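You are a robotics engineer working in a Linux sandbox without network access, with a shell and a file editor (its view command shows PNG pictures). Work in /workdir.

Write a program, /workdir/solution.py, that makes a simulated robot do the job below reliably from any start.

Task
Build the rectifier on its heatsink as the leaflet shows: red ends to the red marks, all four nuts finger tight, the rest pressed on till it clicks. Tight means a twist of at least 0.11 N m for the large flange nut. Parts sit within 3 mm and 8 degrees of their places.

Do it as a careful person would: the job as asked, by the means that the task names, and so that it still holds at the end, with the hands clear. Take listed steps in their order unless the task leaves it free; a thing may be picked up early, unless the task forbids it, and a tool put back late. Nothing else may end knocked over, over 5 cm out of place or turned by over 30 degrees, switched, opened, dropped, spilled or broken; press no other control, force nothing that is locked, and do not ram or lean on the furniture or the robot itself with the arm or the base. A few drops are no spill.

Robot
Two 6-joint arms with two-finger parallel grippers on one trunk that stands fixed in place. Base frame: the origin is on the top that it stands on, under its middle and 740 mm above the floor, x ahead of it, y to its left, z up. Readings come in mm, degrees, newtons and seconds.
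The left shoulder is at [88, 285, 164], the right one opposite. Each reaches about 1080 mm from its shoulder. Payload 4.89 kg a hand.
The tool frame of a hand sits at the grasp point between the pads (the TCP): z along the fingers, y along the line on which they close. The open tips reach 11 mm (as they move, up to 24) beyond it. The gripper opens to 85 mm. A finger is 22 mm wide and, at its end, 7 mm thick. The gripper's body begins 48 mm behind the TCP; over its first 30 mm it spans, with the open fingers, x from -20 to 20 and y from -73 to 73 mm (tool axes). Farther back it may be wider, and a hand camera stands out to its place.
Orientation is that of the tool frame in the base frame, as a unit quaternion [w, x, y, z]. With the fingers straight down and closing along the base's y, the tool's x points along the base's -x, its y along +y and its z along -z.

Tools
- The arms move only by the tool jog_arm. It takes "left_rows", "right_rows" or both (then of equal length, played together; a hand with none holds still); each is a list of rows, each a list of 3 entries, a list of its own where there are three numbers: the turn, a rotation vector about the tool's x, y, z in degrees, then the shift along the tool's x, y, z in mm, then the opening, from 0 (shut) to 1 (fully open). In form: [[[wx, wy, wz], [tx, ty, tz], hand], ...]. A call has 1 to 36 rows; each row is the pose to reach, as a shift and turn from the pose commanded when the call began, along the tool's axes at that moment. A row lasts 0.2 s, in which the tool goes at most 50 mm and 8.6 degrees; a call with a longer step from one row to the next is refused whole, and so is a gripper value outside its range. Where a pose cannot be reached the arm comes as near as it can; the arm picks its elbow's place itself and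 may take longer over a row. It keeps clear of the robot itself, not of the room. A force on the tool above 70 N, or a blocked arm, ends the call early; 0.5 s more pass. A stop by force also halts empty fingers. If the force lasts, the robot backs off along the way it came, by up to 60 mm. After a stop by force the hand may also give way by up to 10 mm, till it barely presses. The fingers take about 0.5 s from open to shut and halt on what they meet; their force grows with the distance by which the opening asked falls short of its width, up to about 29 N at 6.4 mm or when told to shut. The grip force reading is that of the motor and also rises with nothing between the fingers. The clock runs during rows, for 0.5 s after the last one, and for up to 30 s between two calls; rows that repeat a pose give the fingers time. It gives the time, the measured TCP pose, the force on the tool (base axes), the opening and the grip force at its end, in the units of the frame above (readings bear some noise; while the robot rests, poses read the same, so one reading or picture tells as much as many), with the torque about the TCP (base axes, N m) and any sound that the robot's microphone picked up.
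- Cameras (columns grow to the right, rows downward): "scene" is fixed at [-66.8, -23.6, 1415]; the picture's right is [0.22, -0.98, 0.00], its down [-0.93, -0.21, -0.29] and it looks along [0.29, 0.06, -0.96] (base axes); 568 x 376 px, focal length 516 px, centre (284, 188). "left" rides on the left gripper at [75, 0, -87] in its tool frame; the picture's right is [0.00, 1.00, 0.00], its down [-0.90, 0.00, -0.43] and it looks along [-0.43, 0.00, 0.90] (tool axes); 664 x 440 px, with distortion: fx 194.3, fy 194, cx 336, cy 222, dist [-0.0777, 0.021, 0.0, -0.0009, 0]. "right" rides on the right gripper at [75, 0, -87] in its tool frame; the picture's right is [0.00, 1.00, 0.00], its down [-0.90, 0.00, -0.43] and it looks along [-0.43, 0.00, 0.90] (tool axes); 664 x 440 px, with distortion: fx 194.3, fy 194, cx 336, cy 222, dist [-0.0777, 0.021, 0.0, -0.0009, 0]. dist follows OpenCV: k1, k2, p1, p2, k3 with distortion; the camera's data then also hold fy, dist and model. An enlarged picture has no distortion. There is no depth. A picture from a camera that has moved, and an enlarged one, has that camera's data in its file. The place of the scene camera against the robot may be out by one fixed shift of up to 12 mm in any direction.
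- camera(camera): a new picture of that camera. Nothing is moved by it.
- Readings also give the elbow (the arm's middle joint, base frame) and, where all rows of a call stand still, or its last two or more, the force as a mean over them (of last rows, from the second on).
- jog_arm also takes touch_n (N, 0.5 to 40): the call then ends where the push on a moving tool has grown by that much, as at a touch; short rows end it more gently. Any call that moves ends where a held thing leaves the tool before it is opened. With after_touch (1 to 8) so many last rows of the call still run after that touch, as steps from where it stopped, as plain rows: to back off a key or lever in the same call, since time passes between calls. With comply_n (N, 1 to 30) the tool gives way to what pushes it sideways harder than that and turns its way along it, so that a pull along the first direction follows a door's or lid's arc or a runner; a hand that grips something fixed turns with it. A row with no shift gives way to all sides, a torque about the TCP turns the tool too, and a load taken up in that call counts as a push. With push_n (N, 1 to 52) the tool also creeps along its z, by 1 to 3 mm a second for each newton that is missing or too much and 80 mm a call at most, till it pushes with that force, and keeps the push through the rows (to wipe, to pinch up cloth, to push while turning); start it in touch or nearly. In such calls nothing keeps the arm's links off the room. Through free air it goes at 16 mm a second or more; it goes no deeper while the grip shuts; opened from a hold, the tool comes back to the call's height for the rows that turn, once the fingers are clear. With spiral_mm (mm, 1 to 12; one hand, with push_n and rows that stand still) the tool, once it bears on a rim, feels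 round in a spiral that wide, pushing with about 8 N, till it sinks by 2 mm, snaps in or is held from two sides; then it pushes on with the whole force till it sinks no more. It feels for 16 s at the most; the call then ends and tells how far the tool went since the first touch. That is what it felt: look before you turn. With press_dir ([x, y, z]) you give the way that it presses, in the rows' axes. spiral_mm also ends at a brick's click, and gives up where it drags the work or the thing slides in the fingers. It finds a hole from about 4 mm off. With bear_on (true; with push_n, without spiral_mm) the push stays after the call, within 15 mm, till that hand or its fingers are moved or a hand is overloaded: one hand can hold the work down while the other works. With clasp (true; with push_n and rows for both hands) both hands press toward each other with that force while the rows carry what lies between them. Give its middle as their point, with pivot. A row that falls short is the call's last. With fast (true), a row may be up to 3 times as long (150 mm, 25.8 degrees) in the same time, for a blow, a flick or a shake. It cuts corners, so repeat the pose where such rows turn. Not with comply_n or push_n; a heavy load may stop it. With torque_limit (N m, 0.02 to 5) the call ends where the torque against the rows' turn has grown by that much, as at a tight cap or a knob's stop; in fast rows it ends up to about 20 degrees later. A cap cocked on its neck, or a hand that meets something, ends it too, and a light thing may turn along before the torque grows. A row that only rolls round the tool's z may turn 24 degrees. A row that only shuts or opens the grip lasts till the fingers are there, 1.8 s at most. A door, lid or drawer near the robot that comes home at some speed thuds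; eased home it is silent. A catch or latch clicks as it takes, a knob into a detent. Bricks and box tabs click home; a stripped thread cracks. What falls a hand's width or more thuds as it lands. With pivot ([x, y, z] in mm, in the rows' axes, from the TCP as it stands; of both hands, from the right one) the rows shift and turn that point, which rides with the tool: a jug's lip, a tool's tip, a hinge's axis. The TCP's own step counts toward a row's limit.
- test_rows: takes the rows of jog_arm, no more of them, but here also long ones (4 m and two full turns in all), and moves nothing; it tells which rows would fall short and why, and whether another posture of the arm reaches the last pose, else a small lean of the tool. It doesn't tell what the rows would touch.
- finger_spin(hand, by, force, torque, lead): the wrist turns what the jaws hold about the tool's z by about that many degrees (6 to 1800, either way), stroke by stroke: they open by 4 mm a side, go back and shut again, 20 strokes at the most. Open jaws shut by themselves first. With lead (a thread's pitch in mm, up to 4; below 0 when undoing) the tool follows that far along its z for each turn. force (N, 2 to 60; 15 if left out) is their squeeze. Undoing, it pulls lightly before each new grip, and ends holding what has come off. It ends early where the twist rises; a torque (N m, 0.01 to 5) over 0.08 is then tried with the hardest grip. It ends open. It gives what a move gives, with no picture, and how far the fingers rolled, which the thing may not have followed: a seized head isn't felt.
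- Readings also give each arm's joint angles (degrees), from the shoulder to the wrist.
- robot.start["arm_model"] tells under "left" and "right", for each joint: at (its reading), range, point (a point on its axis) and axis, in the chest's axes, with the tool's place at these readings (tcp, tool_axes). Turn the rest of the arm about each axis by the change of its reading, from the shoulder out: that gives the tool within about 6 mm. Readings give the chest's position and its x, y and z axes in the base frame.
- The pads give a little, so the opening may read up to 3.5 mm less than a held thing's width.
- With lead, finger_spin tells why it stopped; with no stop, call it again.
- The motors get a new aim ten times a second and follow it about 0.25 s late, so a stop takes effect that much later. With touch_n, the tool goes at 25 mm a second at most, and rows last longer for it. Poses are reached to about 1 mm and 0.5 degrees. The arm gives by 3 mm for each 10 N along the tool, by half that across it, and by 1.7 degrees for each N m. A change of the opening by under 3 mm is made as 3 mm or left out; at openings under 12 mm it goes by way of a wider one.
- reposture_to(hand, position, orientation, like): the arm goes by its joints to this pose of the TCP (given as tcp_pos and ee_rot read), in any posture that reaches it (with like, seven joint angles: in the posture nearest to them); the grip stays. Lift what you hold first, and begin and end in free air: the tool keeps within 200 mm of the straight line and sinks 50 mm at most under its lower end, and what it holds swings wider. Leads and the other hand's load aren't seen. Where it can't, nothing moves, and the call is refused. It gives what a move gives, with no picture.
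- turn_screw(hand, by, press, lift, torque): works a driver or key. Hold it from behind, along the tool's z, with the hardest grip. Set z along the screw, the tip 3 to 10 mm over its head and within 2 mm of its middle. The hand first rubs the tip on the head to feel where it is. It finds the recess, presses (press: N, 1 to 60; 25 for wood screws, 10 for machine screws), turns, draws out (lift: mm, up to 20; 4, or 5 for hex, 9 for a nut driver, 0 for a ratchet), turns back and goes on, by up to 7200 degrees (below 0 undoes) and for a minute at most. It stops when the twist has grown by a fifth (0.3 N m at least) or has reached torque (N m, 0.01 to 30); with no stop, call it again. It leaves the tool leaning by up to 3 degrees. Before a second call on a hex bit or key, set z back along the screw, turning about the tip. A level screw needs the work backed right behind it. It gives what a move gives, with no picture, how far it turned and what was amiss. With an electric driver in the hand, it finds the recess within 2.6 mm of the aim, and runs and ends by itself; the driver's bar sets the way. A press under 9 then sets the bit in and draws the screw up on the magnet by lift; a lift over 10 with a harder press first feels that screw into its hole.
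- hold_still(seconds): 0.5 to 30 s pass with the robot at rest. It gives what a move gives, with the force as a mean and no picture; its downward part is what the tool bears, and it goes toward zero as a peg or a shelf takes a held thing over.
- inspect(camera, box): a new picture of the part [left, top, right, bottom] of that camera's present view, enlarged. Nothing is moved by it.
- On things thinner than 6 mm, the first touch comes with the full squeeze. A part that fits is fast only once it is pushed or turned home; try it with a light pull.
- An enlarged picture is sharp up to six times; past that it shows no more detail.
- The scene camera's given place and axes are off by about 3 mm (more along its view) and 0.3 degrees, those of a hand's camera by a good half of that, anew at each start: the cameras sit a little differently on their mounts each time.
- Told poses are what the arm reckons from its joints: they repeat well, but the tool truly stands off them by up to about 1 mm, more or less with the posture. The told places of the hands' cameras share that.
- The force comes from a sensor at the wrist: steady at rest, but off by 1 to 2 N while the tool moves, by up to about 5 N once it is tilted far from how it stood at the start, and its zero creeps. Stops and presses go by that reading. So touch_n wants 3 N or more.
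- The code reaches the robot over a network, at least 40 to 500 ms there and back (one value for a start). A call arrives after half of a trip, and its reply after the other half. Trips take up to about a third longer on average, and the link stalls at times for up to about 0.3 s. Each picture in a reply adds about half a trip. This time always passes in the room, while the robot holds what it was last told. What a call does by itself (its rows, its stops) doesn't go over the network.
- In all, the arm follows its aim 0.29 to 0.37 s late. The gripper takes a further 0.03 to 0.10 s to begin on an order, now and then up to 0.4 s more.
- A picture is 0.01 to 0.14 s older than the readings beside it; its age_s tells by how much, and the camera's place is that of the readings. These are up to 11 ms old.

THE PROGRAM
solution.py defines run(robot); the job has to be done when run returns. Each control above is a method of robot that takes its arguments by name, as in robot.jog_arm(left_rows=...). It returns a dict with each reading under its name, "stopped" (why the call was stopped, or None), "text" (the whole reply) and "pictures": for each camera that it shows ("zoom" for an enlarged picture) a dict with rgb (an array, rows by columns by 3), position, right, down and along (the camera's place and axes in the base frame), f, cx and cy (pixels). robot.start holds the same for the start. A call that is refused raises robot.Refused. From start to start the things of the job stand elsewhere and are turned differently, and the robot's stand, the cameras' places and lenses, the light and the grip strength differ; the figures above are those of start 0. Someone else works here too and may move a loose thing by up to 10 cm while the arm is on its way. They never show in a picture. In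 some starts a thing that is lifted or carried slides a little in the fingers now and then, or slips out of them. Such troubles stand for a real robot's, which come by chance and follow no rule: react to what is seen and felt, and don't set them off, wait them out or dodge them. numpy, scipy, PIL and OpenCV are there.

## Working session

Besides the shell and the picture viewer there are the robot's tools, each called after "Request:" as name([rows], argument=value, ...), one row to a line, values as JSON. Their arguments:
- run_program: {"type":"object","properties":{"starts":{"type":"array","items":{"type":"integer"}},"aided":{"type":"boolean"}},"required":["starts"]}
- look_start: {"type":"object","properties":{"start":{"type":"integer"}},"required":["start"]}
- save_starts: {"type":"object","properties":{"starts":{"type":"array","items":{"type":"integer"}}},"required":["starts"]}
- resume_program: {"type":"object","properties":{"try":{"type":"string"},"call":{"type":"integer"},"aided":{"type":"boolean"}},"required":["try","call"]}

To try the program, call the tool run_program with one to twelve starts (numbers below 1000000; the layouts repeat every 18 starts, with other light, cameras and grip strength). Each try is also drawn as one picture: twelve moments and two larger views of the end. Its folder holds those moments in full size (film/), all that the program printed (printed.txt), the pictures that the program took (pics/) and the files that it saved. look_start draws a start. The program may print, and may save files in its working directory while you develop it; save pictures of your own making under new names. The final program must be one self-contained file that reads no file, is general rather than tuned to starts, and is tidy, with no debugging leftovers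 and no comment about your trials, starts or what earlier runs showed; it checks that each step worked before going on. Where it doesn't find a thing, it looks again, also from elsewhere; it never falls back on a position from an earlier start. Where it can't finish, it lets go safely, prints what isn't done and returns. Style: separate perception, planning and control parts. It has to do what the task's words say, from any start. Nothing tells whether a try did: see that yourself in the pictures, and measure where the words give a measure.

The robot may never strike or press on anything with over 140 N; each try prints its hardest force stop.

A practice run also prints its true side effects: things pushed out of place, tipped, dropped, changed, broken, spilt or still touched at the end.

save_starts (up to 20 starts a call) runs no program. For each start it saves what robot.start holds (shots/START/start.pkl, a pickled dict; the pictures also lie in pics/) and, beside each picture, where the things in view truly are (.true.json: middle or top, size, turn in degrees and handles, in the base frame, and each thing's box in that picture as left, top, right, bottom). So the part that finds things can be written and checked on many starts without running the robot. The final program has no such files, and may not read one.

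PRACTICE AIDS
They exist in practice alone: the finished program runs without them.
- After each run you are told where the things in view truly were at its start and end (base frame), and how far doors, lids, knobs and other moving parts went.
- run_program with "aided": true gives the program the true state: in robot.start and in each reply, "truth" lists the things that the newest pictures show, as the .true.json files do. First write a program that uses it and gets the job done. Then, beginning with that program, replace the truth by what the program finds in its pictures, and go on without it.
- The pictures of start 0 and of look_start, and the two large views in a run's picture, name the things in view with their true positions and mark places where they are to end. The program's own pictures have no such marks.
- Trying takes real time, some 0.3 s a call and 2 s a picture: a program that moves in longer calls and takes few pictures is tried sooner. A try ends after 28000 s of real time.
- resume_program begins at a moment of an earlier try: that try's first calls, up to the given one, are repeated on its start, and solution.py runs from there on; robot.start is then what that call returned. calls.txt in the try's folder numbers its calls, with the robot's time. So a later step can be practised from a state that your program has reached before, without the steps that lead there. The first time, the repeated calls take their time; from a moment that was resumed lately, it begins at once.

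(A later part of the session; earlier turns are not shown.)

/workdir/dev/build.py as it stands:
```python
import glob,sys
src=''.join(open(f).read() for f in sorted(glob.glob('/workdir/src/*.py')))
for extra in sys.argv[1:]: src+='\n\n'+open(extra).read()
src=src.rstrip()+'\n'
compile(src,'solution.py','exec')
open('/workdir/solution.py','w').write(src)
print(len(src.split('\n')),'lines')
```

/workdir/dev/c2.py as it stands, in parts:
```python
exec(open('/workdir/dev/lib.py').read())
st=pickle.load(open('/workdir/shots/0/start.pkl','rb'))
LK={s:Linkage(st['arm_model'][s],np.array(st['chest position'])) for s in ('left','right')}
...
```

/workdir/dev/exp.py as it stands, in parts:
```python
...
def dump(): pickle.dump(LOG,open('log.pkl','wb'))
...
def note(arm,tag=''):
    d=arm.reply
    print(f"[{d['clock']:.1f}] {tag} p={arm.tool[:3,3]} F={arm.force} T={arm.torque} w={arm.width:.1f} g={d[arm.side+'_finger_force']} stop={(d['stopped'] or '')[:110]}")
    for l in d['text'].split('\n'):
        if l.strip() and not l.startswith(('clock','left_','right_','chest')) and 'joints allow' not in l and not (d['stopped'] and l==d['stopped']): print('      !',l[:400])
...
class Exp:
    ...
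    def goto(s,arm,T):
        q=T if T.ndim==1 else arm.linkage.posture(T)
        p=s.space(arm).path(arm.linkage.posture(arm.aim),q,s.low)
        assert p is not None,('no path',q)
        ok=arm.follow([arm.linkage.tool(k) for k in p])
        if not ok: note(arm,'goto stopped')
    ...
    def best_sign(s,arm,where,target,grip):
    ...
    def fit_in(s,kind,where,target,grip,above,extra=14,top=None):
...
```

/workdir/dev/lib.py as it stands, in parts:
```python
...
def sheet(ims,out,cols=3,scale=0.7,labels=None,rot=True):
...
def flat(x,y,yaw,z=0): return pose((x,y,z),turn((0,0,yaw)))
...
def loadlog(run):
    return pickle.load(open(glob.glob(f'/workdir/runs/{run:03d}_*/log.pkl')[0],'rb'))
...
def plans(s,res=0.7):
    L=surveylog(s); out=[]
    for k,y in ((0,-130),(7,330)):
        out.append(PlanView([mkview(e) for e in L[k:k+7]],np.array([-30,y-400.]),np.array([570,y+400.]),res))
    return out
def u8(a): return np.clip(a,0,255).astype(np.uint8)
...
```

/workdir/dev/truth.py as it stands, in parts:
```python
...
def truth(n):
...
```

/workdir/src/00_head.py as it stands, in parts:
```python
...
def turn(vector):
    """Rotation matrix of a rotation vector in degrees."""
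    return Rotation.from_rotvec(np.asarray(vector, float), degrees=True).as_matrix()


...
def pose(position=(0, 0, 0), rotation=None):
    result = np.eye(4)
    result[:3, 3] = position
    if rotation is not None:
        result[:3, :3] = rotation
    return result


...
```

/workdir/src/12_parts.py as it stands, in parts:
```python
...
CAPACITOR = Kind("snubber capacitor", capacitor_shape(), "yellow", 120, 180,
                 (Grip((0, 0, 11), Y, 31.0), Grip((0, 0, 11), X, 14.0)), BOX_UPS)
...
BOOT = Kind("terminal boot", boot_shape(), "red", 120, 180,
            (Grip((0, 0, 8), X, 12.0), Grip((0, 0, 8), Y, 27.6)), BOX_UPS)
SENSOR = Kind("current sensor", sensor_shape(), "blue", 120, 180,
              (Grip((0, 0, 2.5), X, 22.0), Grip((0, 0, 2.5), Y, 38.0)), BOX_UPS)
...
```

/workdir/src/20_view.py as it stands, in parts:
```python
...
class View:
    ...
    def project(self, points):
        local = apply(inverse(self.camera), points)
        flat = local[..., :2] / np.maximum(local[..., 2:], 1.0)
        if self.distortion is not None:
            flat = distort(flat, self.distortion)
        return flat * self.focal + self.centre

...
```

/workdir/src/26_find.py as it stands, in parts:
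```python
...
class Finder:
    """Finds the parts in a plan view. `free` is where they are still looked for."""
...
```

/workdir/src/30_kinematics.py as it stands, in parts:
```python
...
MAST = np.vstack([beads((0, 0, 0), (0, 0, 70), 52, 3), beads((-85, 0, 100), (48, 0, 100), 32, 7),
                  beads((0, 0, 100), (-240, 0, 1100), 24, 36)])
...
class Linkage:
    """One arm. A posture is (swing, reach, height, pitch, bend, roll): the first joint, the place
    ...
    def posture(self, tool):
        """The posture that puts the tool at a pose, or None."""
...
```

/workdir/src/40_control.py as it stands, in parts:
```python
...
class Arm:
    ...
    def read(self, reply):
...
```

View /workdir/v/a.png

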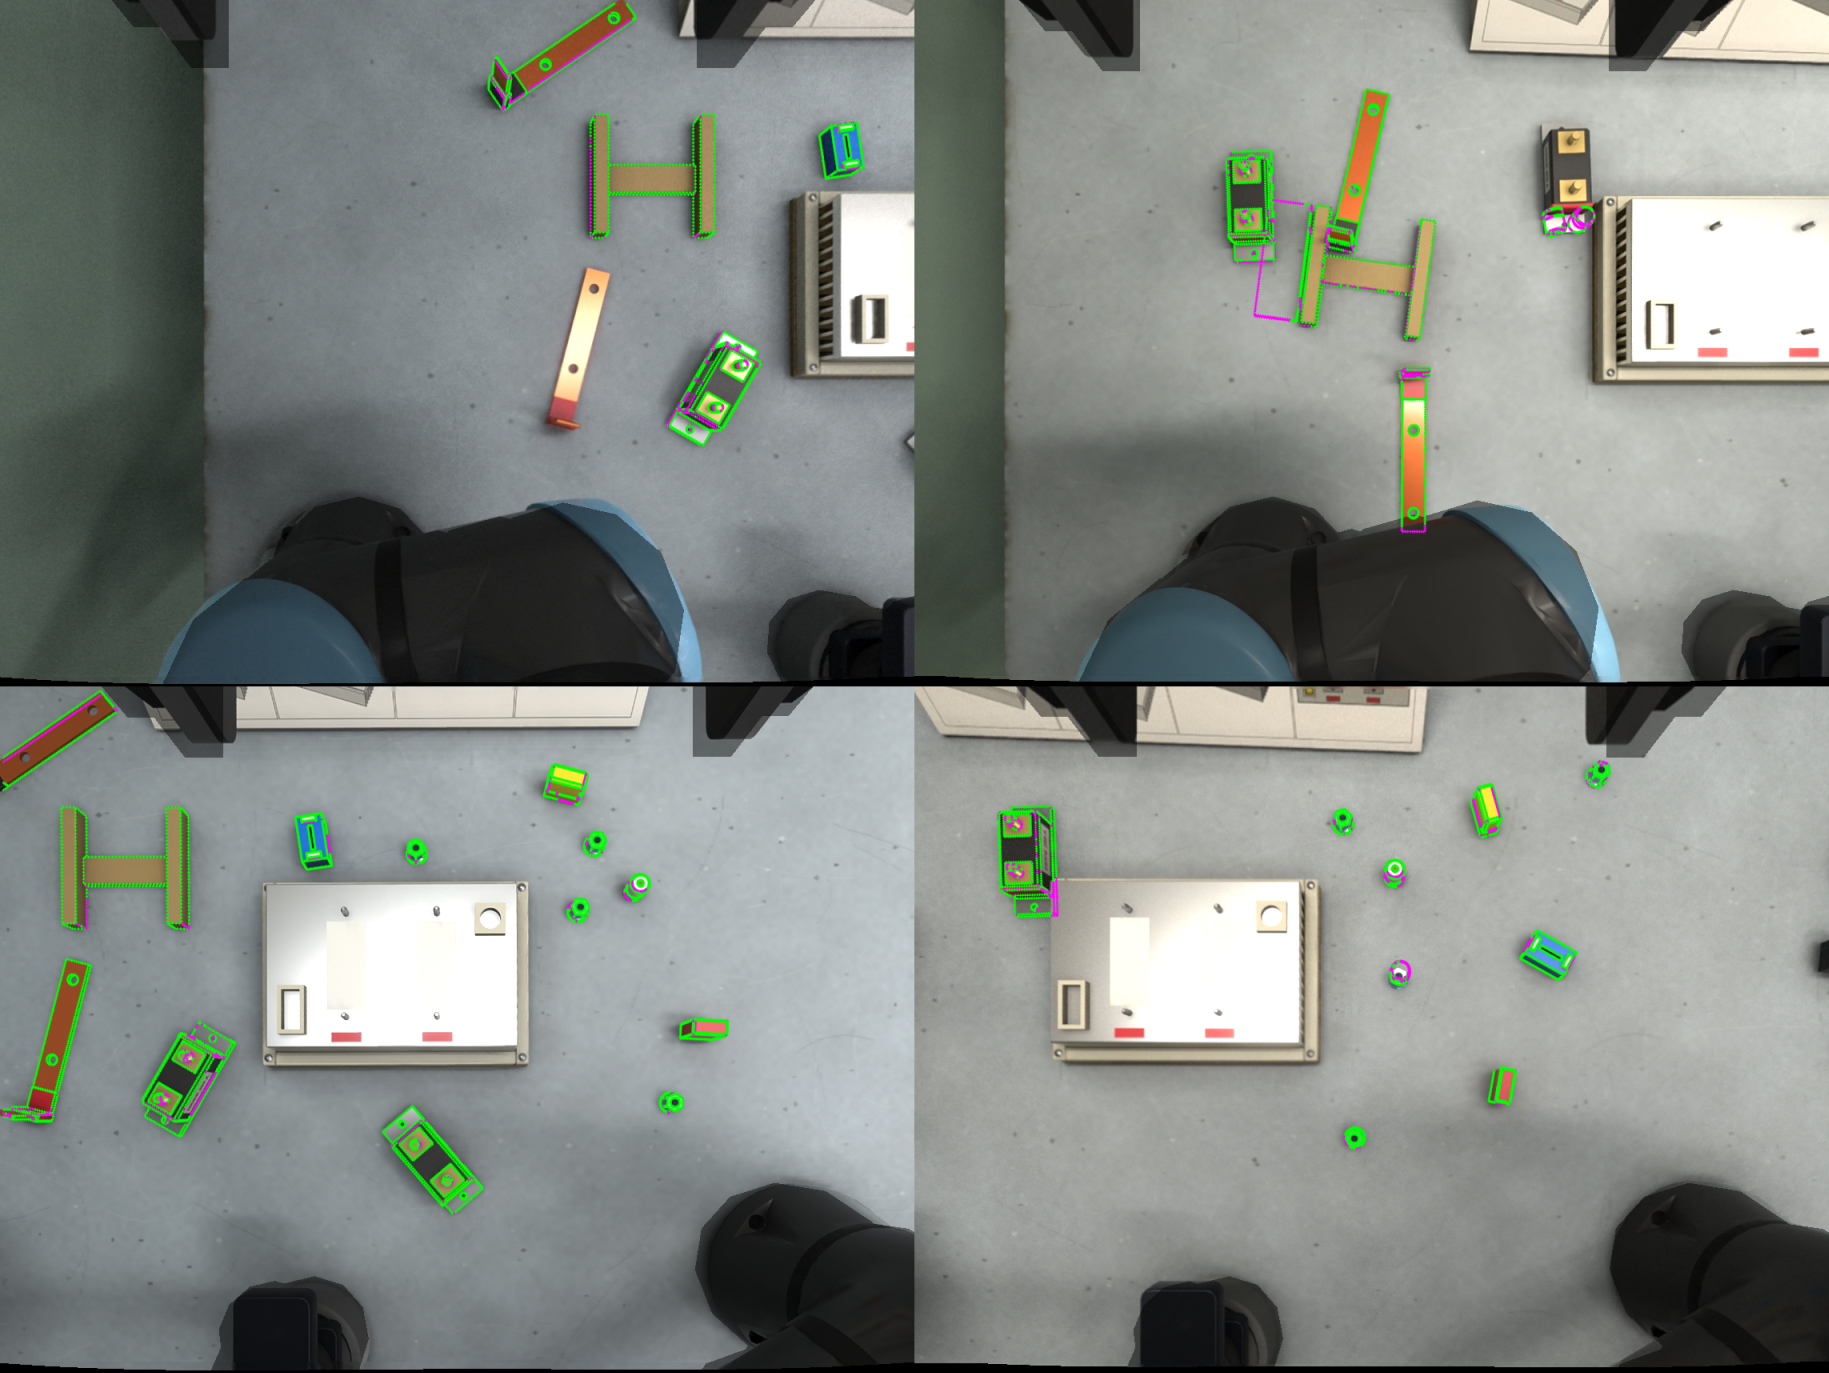

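```bash
cd /workdir && tail -5 runs/014_start1/calls.txt | cut -c1-200; ls runs/014_start1; cat runs/014_start1/printed.txt | cut -c1-220 | tail -42; python3 - <<'E'
exec(open('/workdir/dev/truth.py').read().split("if __name__")[0])
for t in truth(1): print(t['name'],t['centre'],t['yaw'])
E
```

```text
164 588.2 s inspect
165 610.9 s finger_spin
166 611.2 s inspect
167 613.0 s jog_arm
168 613.4 s inspect
calls.txt
film
film.png
log.pkl
pics
printed.txt
solution.py
   off [-0.29 -0.08  7.54]
[283.9] push p=[294.9 -10.6 109.9] F=[-0.6  0.9  2.9] T=[-0.03 -0.01 -0.01] w=14.7 g=27.6 stop=
   off [-0.29 -0.08  7.54]
[346.8] spin p=[295.  -10.4 105.8] F=[0.4 0.2 0. ] T=[-0.03  0.05  0.  ] w=24.1 g=0.0 stop=
      ! fingers rolled: 1100.0
      ! strokes: 7
   off [-0.46 -0.33  3.44] -19.70162652954408 None
[407.4] spin p=[294.4 -10.8 102.6] F=[ 1.  -0.2  0.1] T=[ 0.03  0.14 -0.01] w=24.1 g=0.0 stop=
      ! fingers rolled: 900.0
      ! strokes: 6
   off [-0.37 -0.77  0.24] -19.112356069703196 None
[442.0] spin p=[294.6 -10.3 102.3] F=[0.5 0.4 0.8] T=[-0.04  0.05 -0.01] w=23.4 g=0.1 stop=the twist at the wrist rose to the torque asked for
      ! fingers rolled: 181.0
      ! strokes: 4
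      ! stopped: the twist at the wrist rose to the torque asked for
   off [-0.57 -1.01 -0.06] 147.36559183272212 the twist at the wrist rose to the torque asked for
after large flange nut [ 0.03 -0.14 -1.48] [-0.01 -0.04 -2.07] 0.62
===== nut
fit large flange nut [ 475.65 -224.12   -0.02] [-0.01 -0.01 19.72] 0.87
[451.2] down p=[ 475.6 -224.2   28.3] F=[0.7 0.4 0.7] T=[-0.05  0.09 -0.01] w=28.3 g=0.1 stop=
[452.8] shut p=[ 475.6 -224.2   28.5] F=[ 0.7 -0.1  0.7] T=[ 0.03  0.08 -0.01] w=14.7 g=28.2 stop=
[454.6] lift p=[ 475.6 -224.   128.1] F=[ 0.3  0.1 -0.2] T=[ 0.    0.04 -0.01] w=14.7 g=28.0 stop=
in hand large flange nut [ 0.16 -0.47  0.19] [ 0.39 -0.11 -0.18] 0.91
[459.5] above p=[295.3  61.6 115.5] F=[0.3 0.5 0.4] T=[-0.07  0.02 -0.01] w=14.7 g=27.9 stop=
[462.0] touch p=[295.   61.3 110.6] F=[0.2 0.4 0.5] T=[ 0.02  0.09 -0.02] w=14.7 g=28.0 stop=stopped in row 5 (left hand): the force on the tool changed by as much as was asked; the commanded pose now li
   off [0.04 0.17 7.29]
[463.8] push p=[295.   61.3 110.5] F=[0.  1.  3.1] T=[-0.04  0.11 -0.03] w=14.7 g=27.7 stop=
   off [0.04 0.17 7.19]
[527.2] spin p=[295.1  61.8 105.9] F=[ 0.   0.9 -0.3] T=[-0.13 -0.01 -0.01] w=22.8 g=0.0 stop=
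      ! fingers rolled: 1090.0
      ! strokes: 7
   off [-0.59  0.32  2.59] -10.099460503094647 None
[587.8] spin p=[294.9  61.8 101.9] F=[ 0.2  0.2 -0.1] T=[-0.02  0.01  0.  ] w=24.1 g=0.0 stop=
      ! fingers rolled: 900.0
      ! strokes: 6
   off [-0.76  0.14 -1.41] -9.870757613567516 None
[610.9] spin p=[294.4  62.  101.6] F=[ 0.3  0.9 -0.6] T=[-0.13  0.02 -0.01] w=23.1 g=0.0 stop=the twist at the wrist rose to the torque asked for
      ! fingers rolled: 61.0
      ! strokes: 3
      ! stopped: the twist at the wrist rose to the torque asked for
   off [-0.56 -1.03 -1.71] 90.65275491992665 the twist at the wrist rose to the torque asked for
after large flange nut [-0.27 -0.39 -1.33] [ -0.07   0.18 -13.17] 0.6
red sleeved link [450.0, 380.0, 21.0] -165.0
black sleeved link [460.0, 41.0, 21.0] -52.0
diode module [164.0, -39.0, 18.0] 166.0
large flange nut [316.0, -302.0, 6.0] 135.0
large flange nut [383.0, -271.0, 6.0] 64.0
diode module [273.0, 334.0, 18.0] -24.0
large flange nut [308.0, 171.0, 6.0] 85.0
large flange nut [476.0, -224.0, 6.0] 20.0
terminal boot [357.0, -179.0, 14.0] -108.0
current sensor [159.0, -273.0, 9.0] -101.0
thermal switch [264.0, -257.0, 10.0] -146.0
snubber capacitor [217.0, -295.0, 13.0] -173.0
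leaflet [629.0, 3.0, 133.0] -90.0
link rest [410.0, 260.0, 7.0] -90.0
finned heatsink [315.0, 25.0, 33.0] -90.0
```

```bash
cd /workdir && python3 - <<'E'
exec(open('/workdir/dev/lib.py').read())
for s in (0,1,5,19):
    st=pickle.load(open(f'/workdir/shots/{s}/start.pkl','rb'))
    for side in ('left','right'):
        L=Linkage(st['arm_model'][side],np.array(st['chest position'])); 
        w,x,y,z=st[side+'_ee_rot']; T=pose(st[side+'_tcp_pos'],Rotation.from_quat([x,y,z,w]).as_matrix())
        print(s,side,L.base,L.mirror,T[:3,3],L.posture(T))
print(L.limits)
E
cat > dev/e6.py <<'E'
def run(robot):
    e=Exp(robot,315,25); R=e.R; L=e.L
    L.mount=pose([-0.49, -1.29, -1.42],turn([0.031, -0.062, 0.084])); R.mount=pose([-0.87, 0.8, -0.33],turn([-0.065, -0.105, -0.241]))
    e.H=pose([314.88, 25.16, 45.8],turn([0,0,-89.9])); e.active=L
    try:
        e.goto(R,np.array([75,150,760,0,0,R.posture[5]])); note(R,'parked')
        e.choose=lambda where,target,grip:(L,e.best_sign(L,where,target,grip))
        red=e.H@flat(18,-20,0,25.8); black=e.H@flat(-18,20,180,25.8)
        e.fit_in(CAPACITOR,flat(217,-295,-173),e.H@pose((-78,-36,0)),CAPACITOR.grips[0],12,top=(0,0,25.8))
        e.fit_in(BOOT,flat(357,-179,-108),red@pose((67,0,18)),BOOT.grips[1],28,top=(0,0,27.5))
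        e.fit_in(SENSOR,flat(159,-273,-101),black@pose((67,0,18)),SENSOR.grips[0],28,top=None)
    finally:
        dump()
E
python3 dev/build.py dev/exp.py dev/e6.py
```

```text
0 left [ 60.  419.9 164.1] [ 1. -1.  1.] [563.8 387.  297.5] [-11.66 386.77 375.4    0.    -0.   -11.66]
0 right [  60.  -420.1  164.1] [1. 1. 1.] [ 665.9 -219.8  270. ] [  6.17 523.92 347.9    0.    -0.     6.17]
1 left [ 60. 420. 164.] [ 1. -1.  1.] [514.3 224.8 317.7] [  7.52 376.42 395.9    0.11  -0.01   7.52]
1 right [  60. -420.  164.] [1. 1. 1.] [ 534.4 -170.9  289.2] [ 13.22 418.8  367.2    0.    -0.    13.22]
5 left [ 59.9 420.  163.9] [ 1. -1.  1.] [551.3 419.7 366. ] [-15.79 372.78 444.1    0.    -0.   -15.79]
5 right [  59.9 -420.   163.9] [1. 1. 1.] [552.9 -97.1 329.7] [ 20.1  473.48 407.61  -0.11   0.04  20.1 ]
19 left [ 60.  420.  163.9] [ 1. -1.  1.] [534.  267.  357.7] [  2.28 379.72 435.8    0.    -0.     2.28]
19 right [  60.  -420.   163.9] [1. 1. 1.] [ 516.6 -220.3  345.4] [  8.04 379.09 423.1   -0.23   0.03   8.16]
[[-170.  170.]
 [ -95.  112.]
 [   2.  164.]
 [ -66.  273.]
 [-170.  170.]
 [-175.  175.]]
1380 lines
```

Request:
resume_program(try="014_start1", call=168)

```text
start 1: the program ran to its end; ended at 701 s after 46 calls; force stops 0; side effects: none; picture: runs/017_start1/film.png
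truly, at the start (base frame, mm): red sleeved link middle [450.0, 380.0, 21.0], turned -165.0 degrees; black sleeved link middle [460.0, 41.0, 21.0], turned -52.0 degrees; diode module middle [164.0, -39.0, 18.0], turned 166.0 degrees; large flange nut middle [316.0, -302.0, 6.0], turned 135.0 degrees; large flange nut middle [383.0, -271.0, 6.0], turned 64.0 degrees; diode module middle [273.0, 334.0, 18.0], turned -24.0 degrees; large flange nut middle [308.0, 171.0, 6.0], turned 85.0 degrees; large flange nut middle [476.0, -224.0, 6.0], turned 20.0 degrees; terminal boot middle [357.0, -179.0, 14.0], turned -108.0 degrees; current sensor middle [159.0, -273.0, 9.0], turned -101.0 degrees; thermal switch middle [264.0, -257.0, 10.0], turned -146.0 degrees; snubber capacitor middle [217.0, -295.0, 13.0], turned -173.0 degrees; leaflet middle [629.0, 3.0, 133.0], turned -90.0 degrees; link rest middle [410.0, 260.0, 7.0], turned -90.0 degrees; finned heatsink middle [315.0, 25.0, 33.0], turned -90.0 degrees
truly, at the end (base frame, mm): red sleeved link middle [295.0, 8.0, 93.0], turned -90.0 degrees; black sleeved link middle [335.0, 76.0, 100.0], turned 90.0 degrees; diode module middle [315.0, -11.0, 64.0], turned -90.0 degrees; large flange nut middle [316.0, -302.0, 6.0], turned 135.0 degrees; large flange nut middle [383.0, -271.0, 6.0], turned 64.0 degrees; diode module middle [315.0, 61.0, 64.0], turned -90.0 degrees; large flange nut middle [295.0, -11.0, 81.0], turned -119.0 degrees; large flange nut middle [295.0, 61.0, 81.0], turned -177.0 degrees; terminal boot middle [295.0, -59.0, 104.0], turned -90.0 degrees; current sensor middle [334.0, 118.0, 70.0], turned 90.0 degrees; thermal switch middle [350.0, -53.0, 56.0], turned 124.0 degrees; snubber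 capacitor middle [279.0, 103.0, 59.0], turned -90.0 degrees; finned heatsink middle [315.0, 25.0, 33.0], turned -90.0 degrees; link rest middle [410.0, 260.0, 7.0], turned -90.0 degrees; leaflet middle [629.0, 3.0, 133.0], turned -90.0 degrees
78.6 103.7  80.9] F=[0.7 0.4 1.6] T=[-0.06  0.07  0.  ] w=30.8 g=27.8 stop=stopped in row 3 (left hand): it sank and bears again, or is held from two sides; the commanded pose is now th
      ! the left tool went since the first touch: [-1.6, 0.1, -8.2]
      ! heard: snap
   off [-0.46 -0.67  0.69]
[644.8] open p=[278.6 103.7  80.9] F=[0.4 0.4 0.2] T=[-0.04  0.06  0.  ] w=40.9 g=0.1 stop=
after snubber capacitor [-1.54 -0.7  -0.  ] [0.2  1.87 0.06] 0.85
===== terminal boot
fit terminal boot [ 356.9  -178.66    0.11] [  -0.     -0.   -108.23] 0.85
[654.0] down p=[ 357.2 -178.3   32.8] F=[0.3 0.4 0. ] T=[-0.05  0.02  0.  ] w=40.9 g=0.0 stop=
[655.4] shut p=[ 357.1 -178.2   32.7] F=[0.1 0.4 0.2] T=[-0.05  0.    0.  ] w=28.0 g=28.0 stop=
[657.2] lift p=[ 356.9 -178.4  132.5] F=[ 0.1  0.4 -0.1] T=[-0.06  0.01 -0.02] w=28.0 g=27.2 stop=
in hand terminal boot [ 0.03 -0.45 -0.  ] [-0.47  0.04  0.11] 0.89
[661.1] above p=[295.8 -59.8 150.4] F=[-0.3  0.4  0.2] T=[-0.06 -0.05  0.  ] w=28.0 g=27.6 stop=
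[667.8] spiral p=[294.5 -58.  122.4] F=[0.3 0.3 1.7] T=[-0.04 -0.02 -0.01] w=28.0 g=27.9 stop=stopped in row 3 (left hand): it sank and bears again, or is held from two sides; the commanded pose is now th
      ! the left tool went since the first touch: [-1.3, 1.7, -24.1]
      ! heard: snap
   off [-1.46 -0.97  0.22]
[669.2] open p=[294.5 -58.  122.4] F=[-0.2  0.3  0. ] T=[-0.04 -0.04 -0.01] w=38.1 g=0.1 stop=
after terminal boot [-0.45 -0.32 -1.96] [0.05 1.24 0.2 ] 0.54
===== current sensor
fit current sensor [ 159.76 -271.68   -0.09] [  -0.02    0.04 -100.52] 0.82
[679.0] down p=[ 159.7 -271.5   27.1] F=[ 0.2  0.3 -0.1] T=[-0.04  0.03  0.  ] w=35.3 g=0.0 stop=
[680.4] shut p=[ 159.6 -271.3   27.2] F=[0.  0.2 1.1] T=[0.05 0.03 0.  ] w=22.0 g=28.3 stop=
[682.2] lift p=[ 160.1 -271.9  127.1] F=[-0.1  0.5 -0.7] T=[-0.06 -0.03 -0.02] w=22.0 g=27.9 stop=
in hand current sensor [-0.63 -0.54  0.24] [-0.17 -0.62 -0.23] 0.65
[691.6] above p=[334.4 110.6 144.9] F=[0.3 0.1 0. ] T=[-0.01  0.01  0.  ] w=22.0 g=27.5 stop=
[697.5] spiral p=[334.1 108.6  91.6] F=[-0.1  0.8  2.3] T=[-0.08  0.01 -0.01] w=22.0 g=28.0 stop=stopped in row 3 (left hand): it sank and bears again, or is held from two sides; the commanded pose is now th
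      ! the left tool went since the first touch: [-1.1, -2.2, -35.5]
   off [ -1.94   0.37 -25.53]
[698.9] open p=[334.2 108.5  92.7] F=[0.7 0.4 3. ] T=[-0.03  0.1  -0.02] w=32.9 g=0.1 stop=
after current sensor [-0.21 -0.05  0.87] [ 0.05 -0.11  0.09] 0.1
```

```bash
cd /workdir && python3 - <<'E'
exec(open('/workdir/dev/lib.py').read())
L=loadlog(17)
print([e['tag'] for e in L])
sheet([e['view']['rgb'] for e in L],'a.png',cols=4,scale=0.72,labels=[e['tag'] for e in L])
E
```

```text
['before snubber capacitor', 'held snubber capacitor', 'over snubber capacitor', 'after snubber capacitor', 'before terminal boot', 'held terminal boot', 'over terminal boot', 'after terminal boot', 'before current sensor', 'held current sensor', 'over current sensor', 'after current sensor']
```

View /workdir/v/a.png

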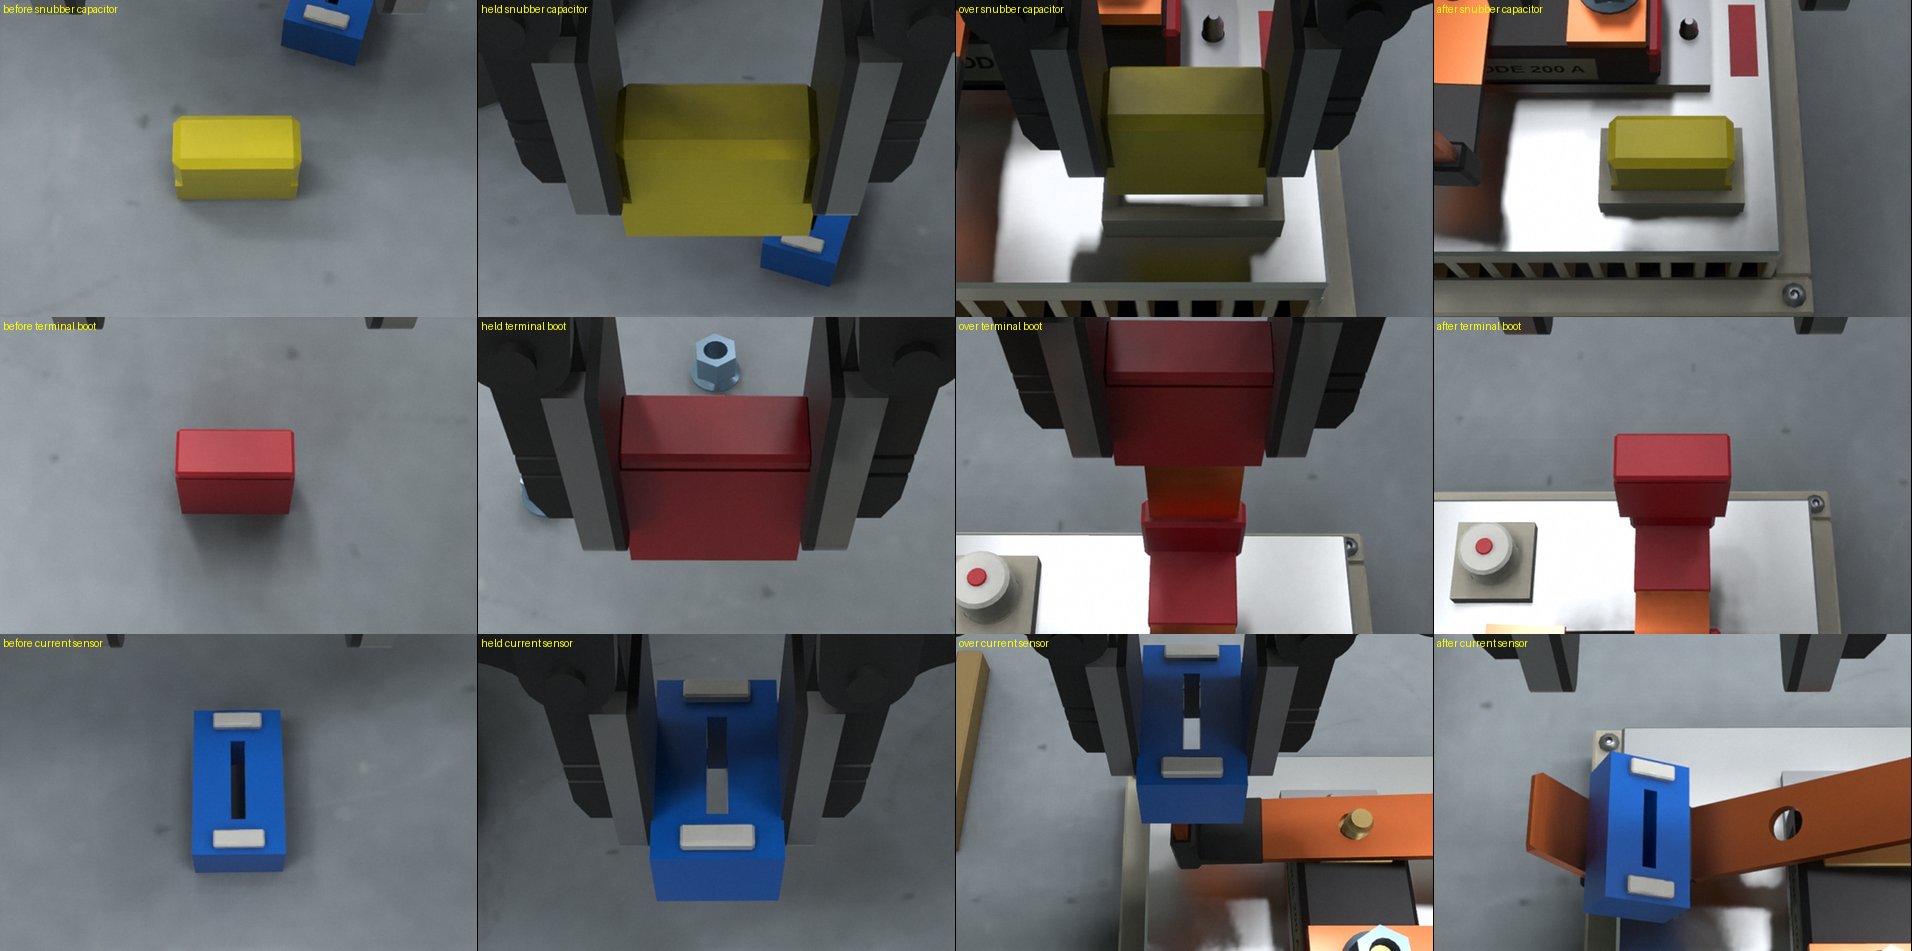

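```bash
cd /workdir && python3 - <<'E'
exec(open('/workdir/dev/lib.py').read())
print([(n,[t['centre'][:2] for t in truth(n) if 'heatsink' in t['name']][0]) for n in range(18)])
st=pickle.load(open('/workdir/shots/0/start.pkl','rb'))
LK={s:Linkage(st['arm_model'][s],np.array(st['chest position'])) for s in ('left','right')}
def spheres(PP): return np.vstack([MAST]+[np.vstack(LK[s].spheres(LK[s].posture(p.tool))[:3]) for s,p in zip(('right','left'),PP)])
rows=[]
for s,k,c in ((46,1,(414,164,15)),(47,1,(262,223,0)),(50,1,None),(46,0,(312,-156,5))):
    PP=plans(s); f=Finder(PP[k],spheres(PP))
    if c is None: c=[t['centre'] for t in truth(s) if 'sleeved' in t['name']]; print(c); c=min(c,key=lambda p:np.hypot(p[0]-200,p[1]-330))
    x,y=f.plan.project(np.array(c,float)).astype(int); h=110
    cut=lambda a: cv2.getRectSubPix(a.astype('f4'),(2*h,2*h),(float(x),float(y)))
    ims=[u8(cut(f.plan.rgb))]
    for m in ('black','copper','brass','wood','red','white','steel'):
        im=np.dstack([u8(cut(f.maps[m])*255)]*3).copy(); cv2.putText(im,m,(3,12),0,0.5,(255,255,0)); ims.append(im)
    rows.append(np.hstack(ims))
Image.fromarray(np.vstack(rows)).save('v/a.png')
E
```

```text
[(0, [315.0, 125.0]), (1, [315.0, 25.0]), (2, [315.0, 25.0]), (3, [315.0, -75.0]), (4, [315.0, 225.0]), (5, [315.0, 125.0]), (6, [315.0, -75.0]), (7, [215.0, 25.0]), (8, [315.0, 325.0]), (9, [265.0, 275.0]), (10, [315.0, 25.0]), (11, [315.0, -75.0]), (12, [315.0, 125.0]), (13, [265.0, -25.0]), (14, [315.0, -75.0]), (15, [265.0, 175.0]), (16, [315.0, 125.0]), (17, [265.0, 75.0])]
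[[236.0, 241.0, 21.0], [454.0, 276.0, 21.0]]
```

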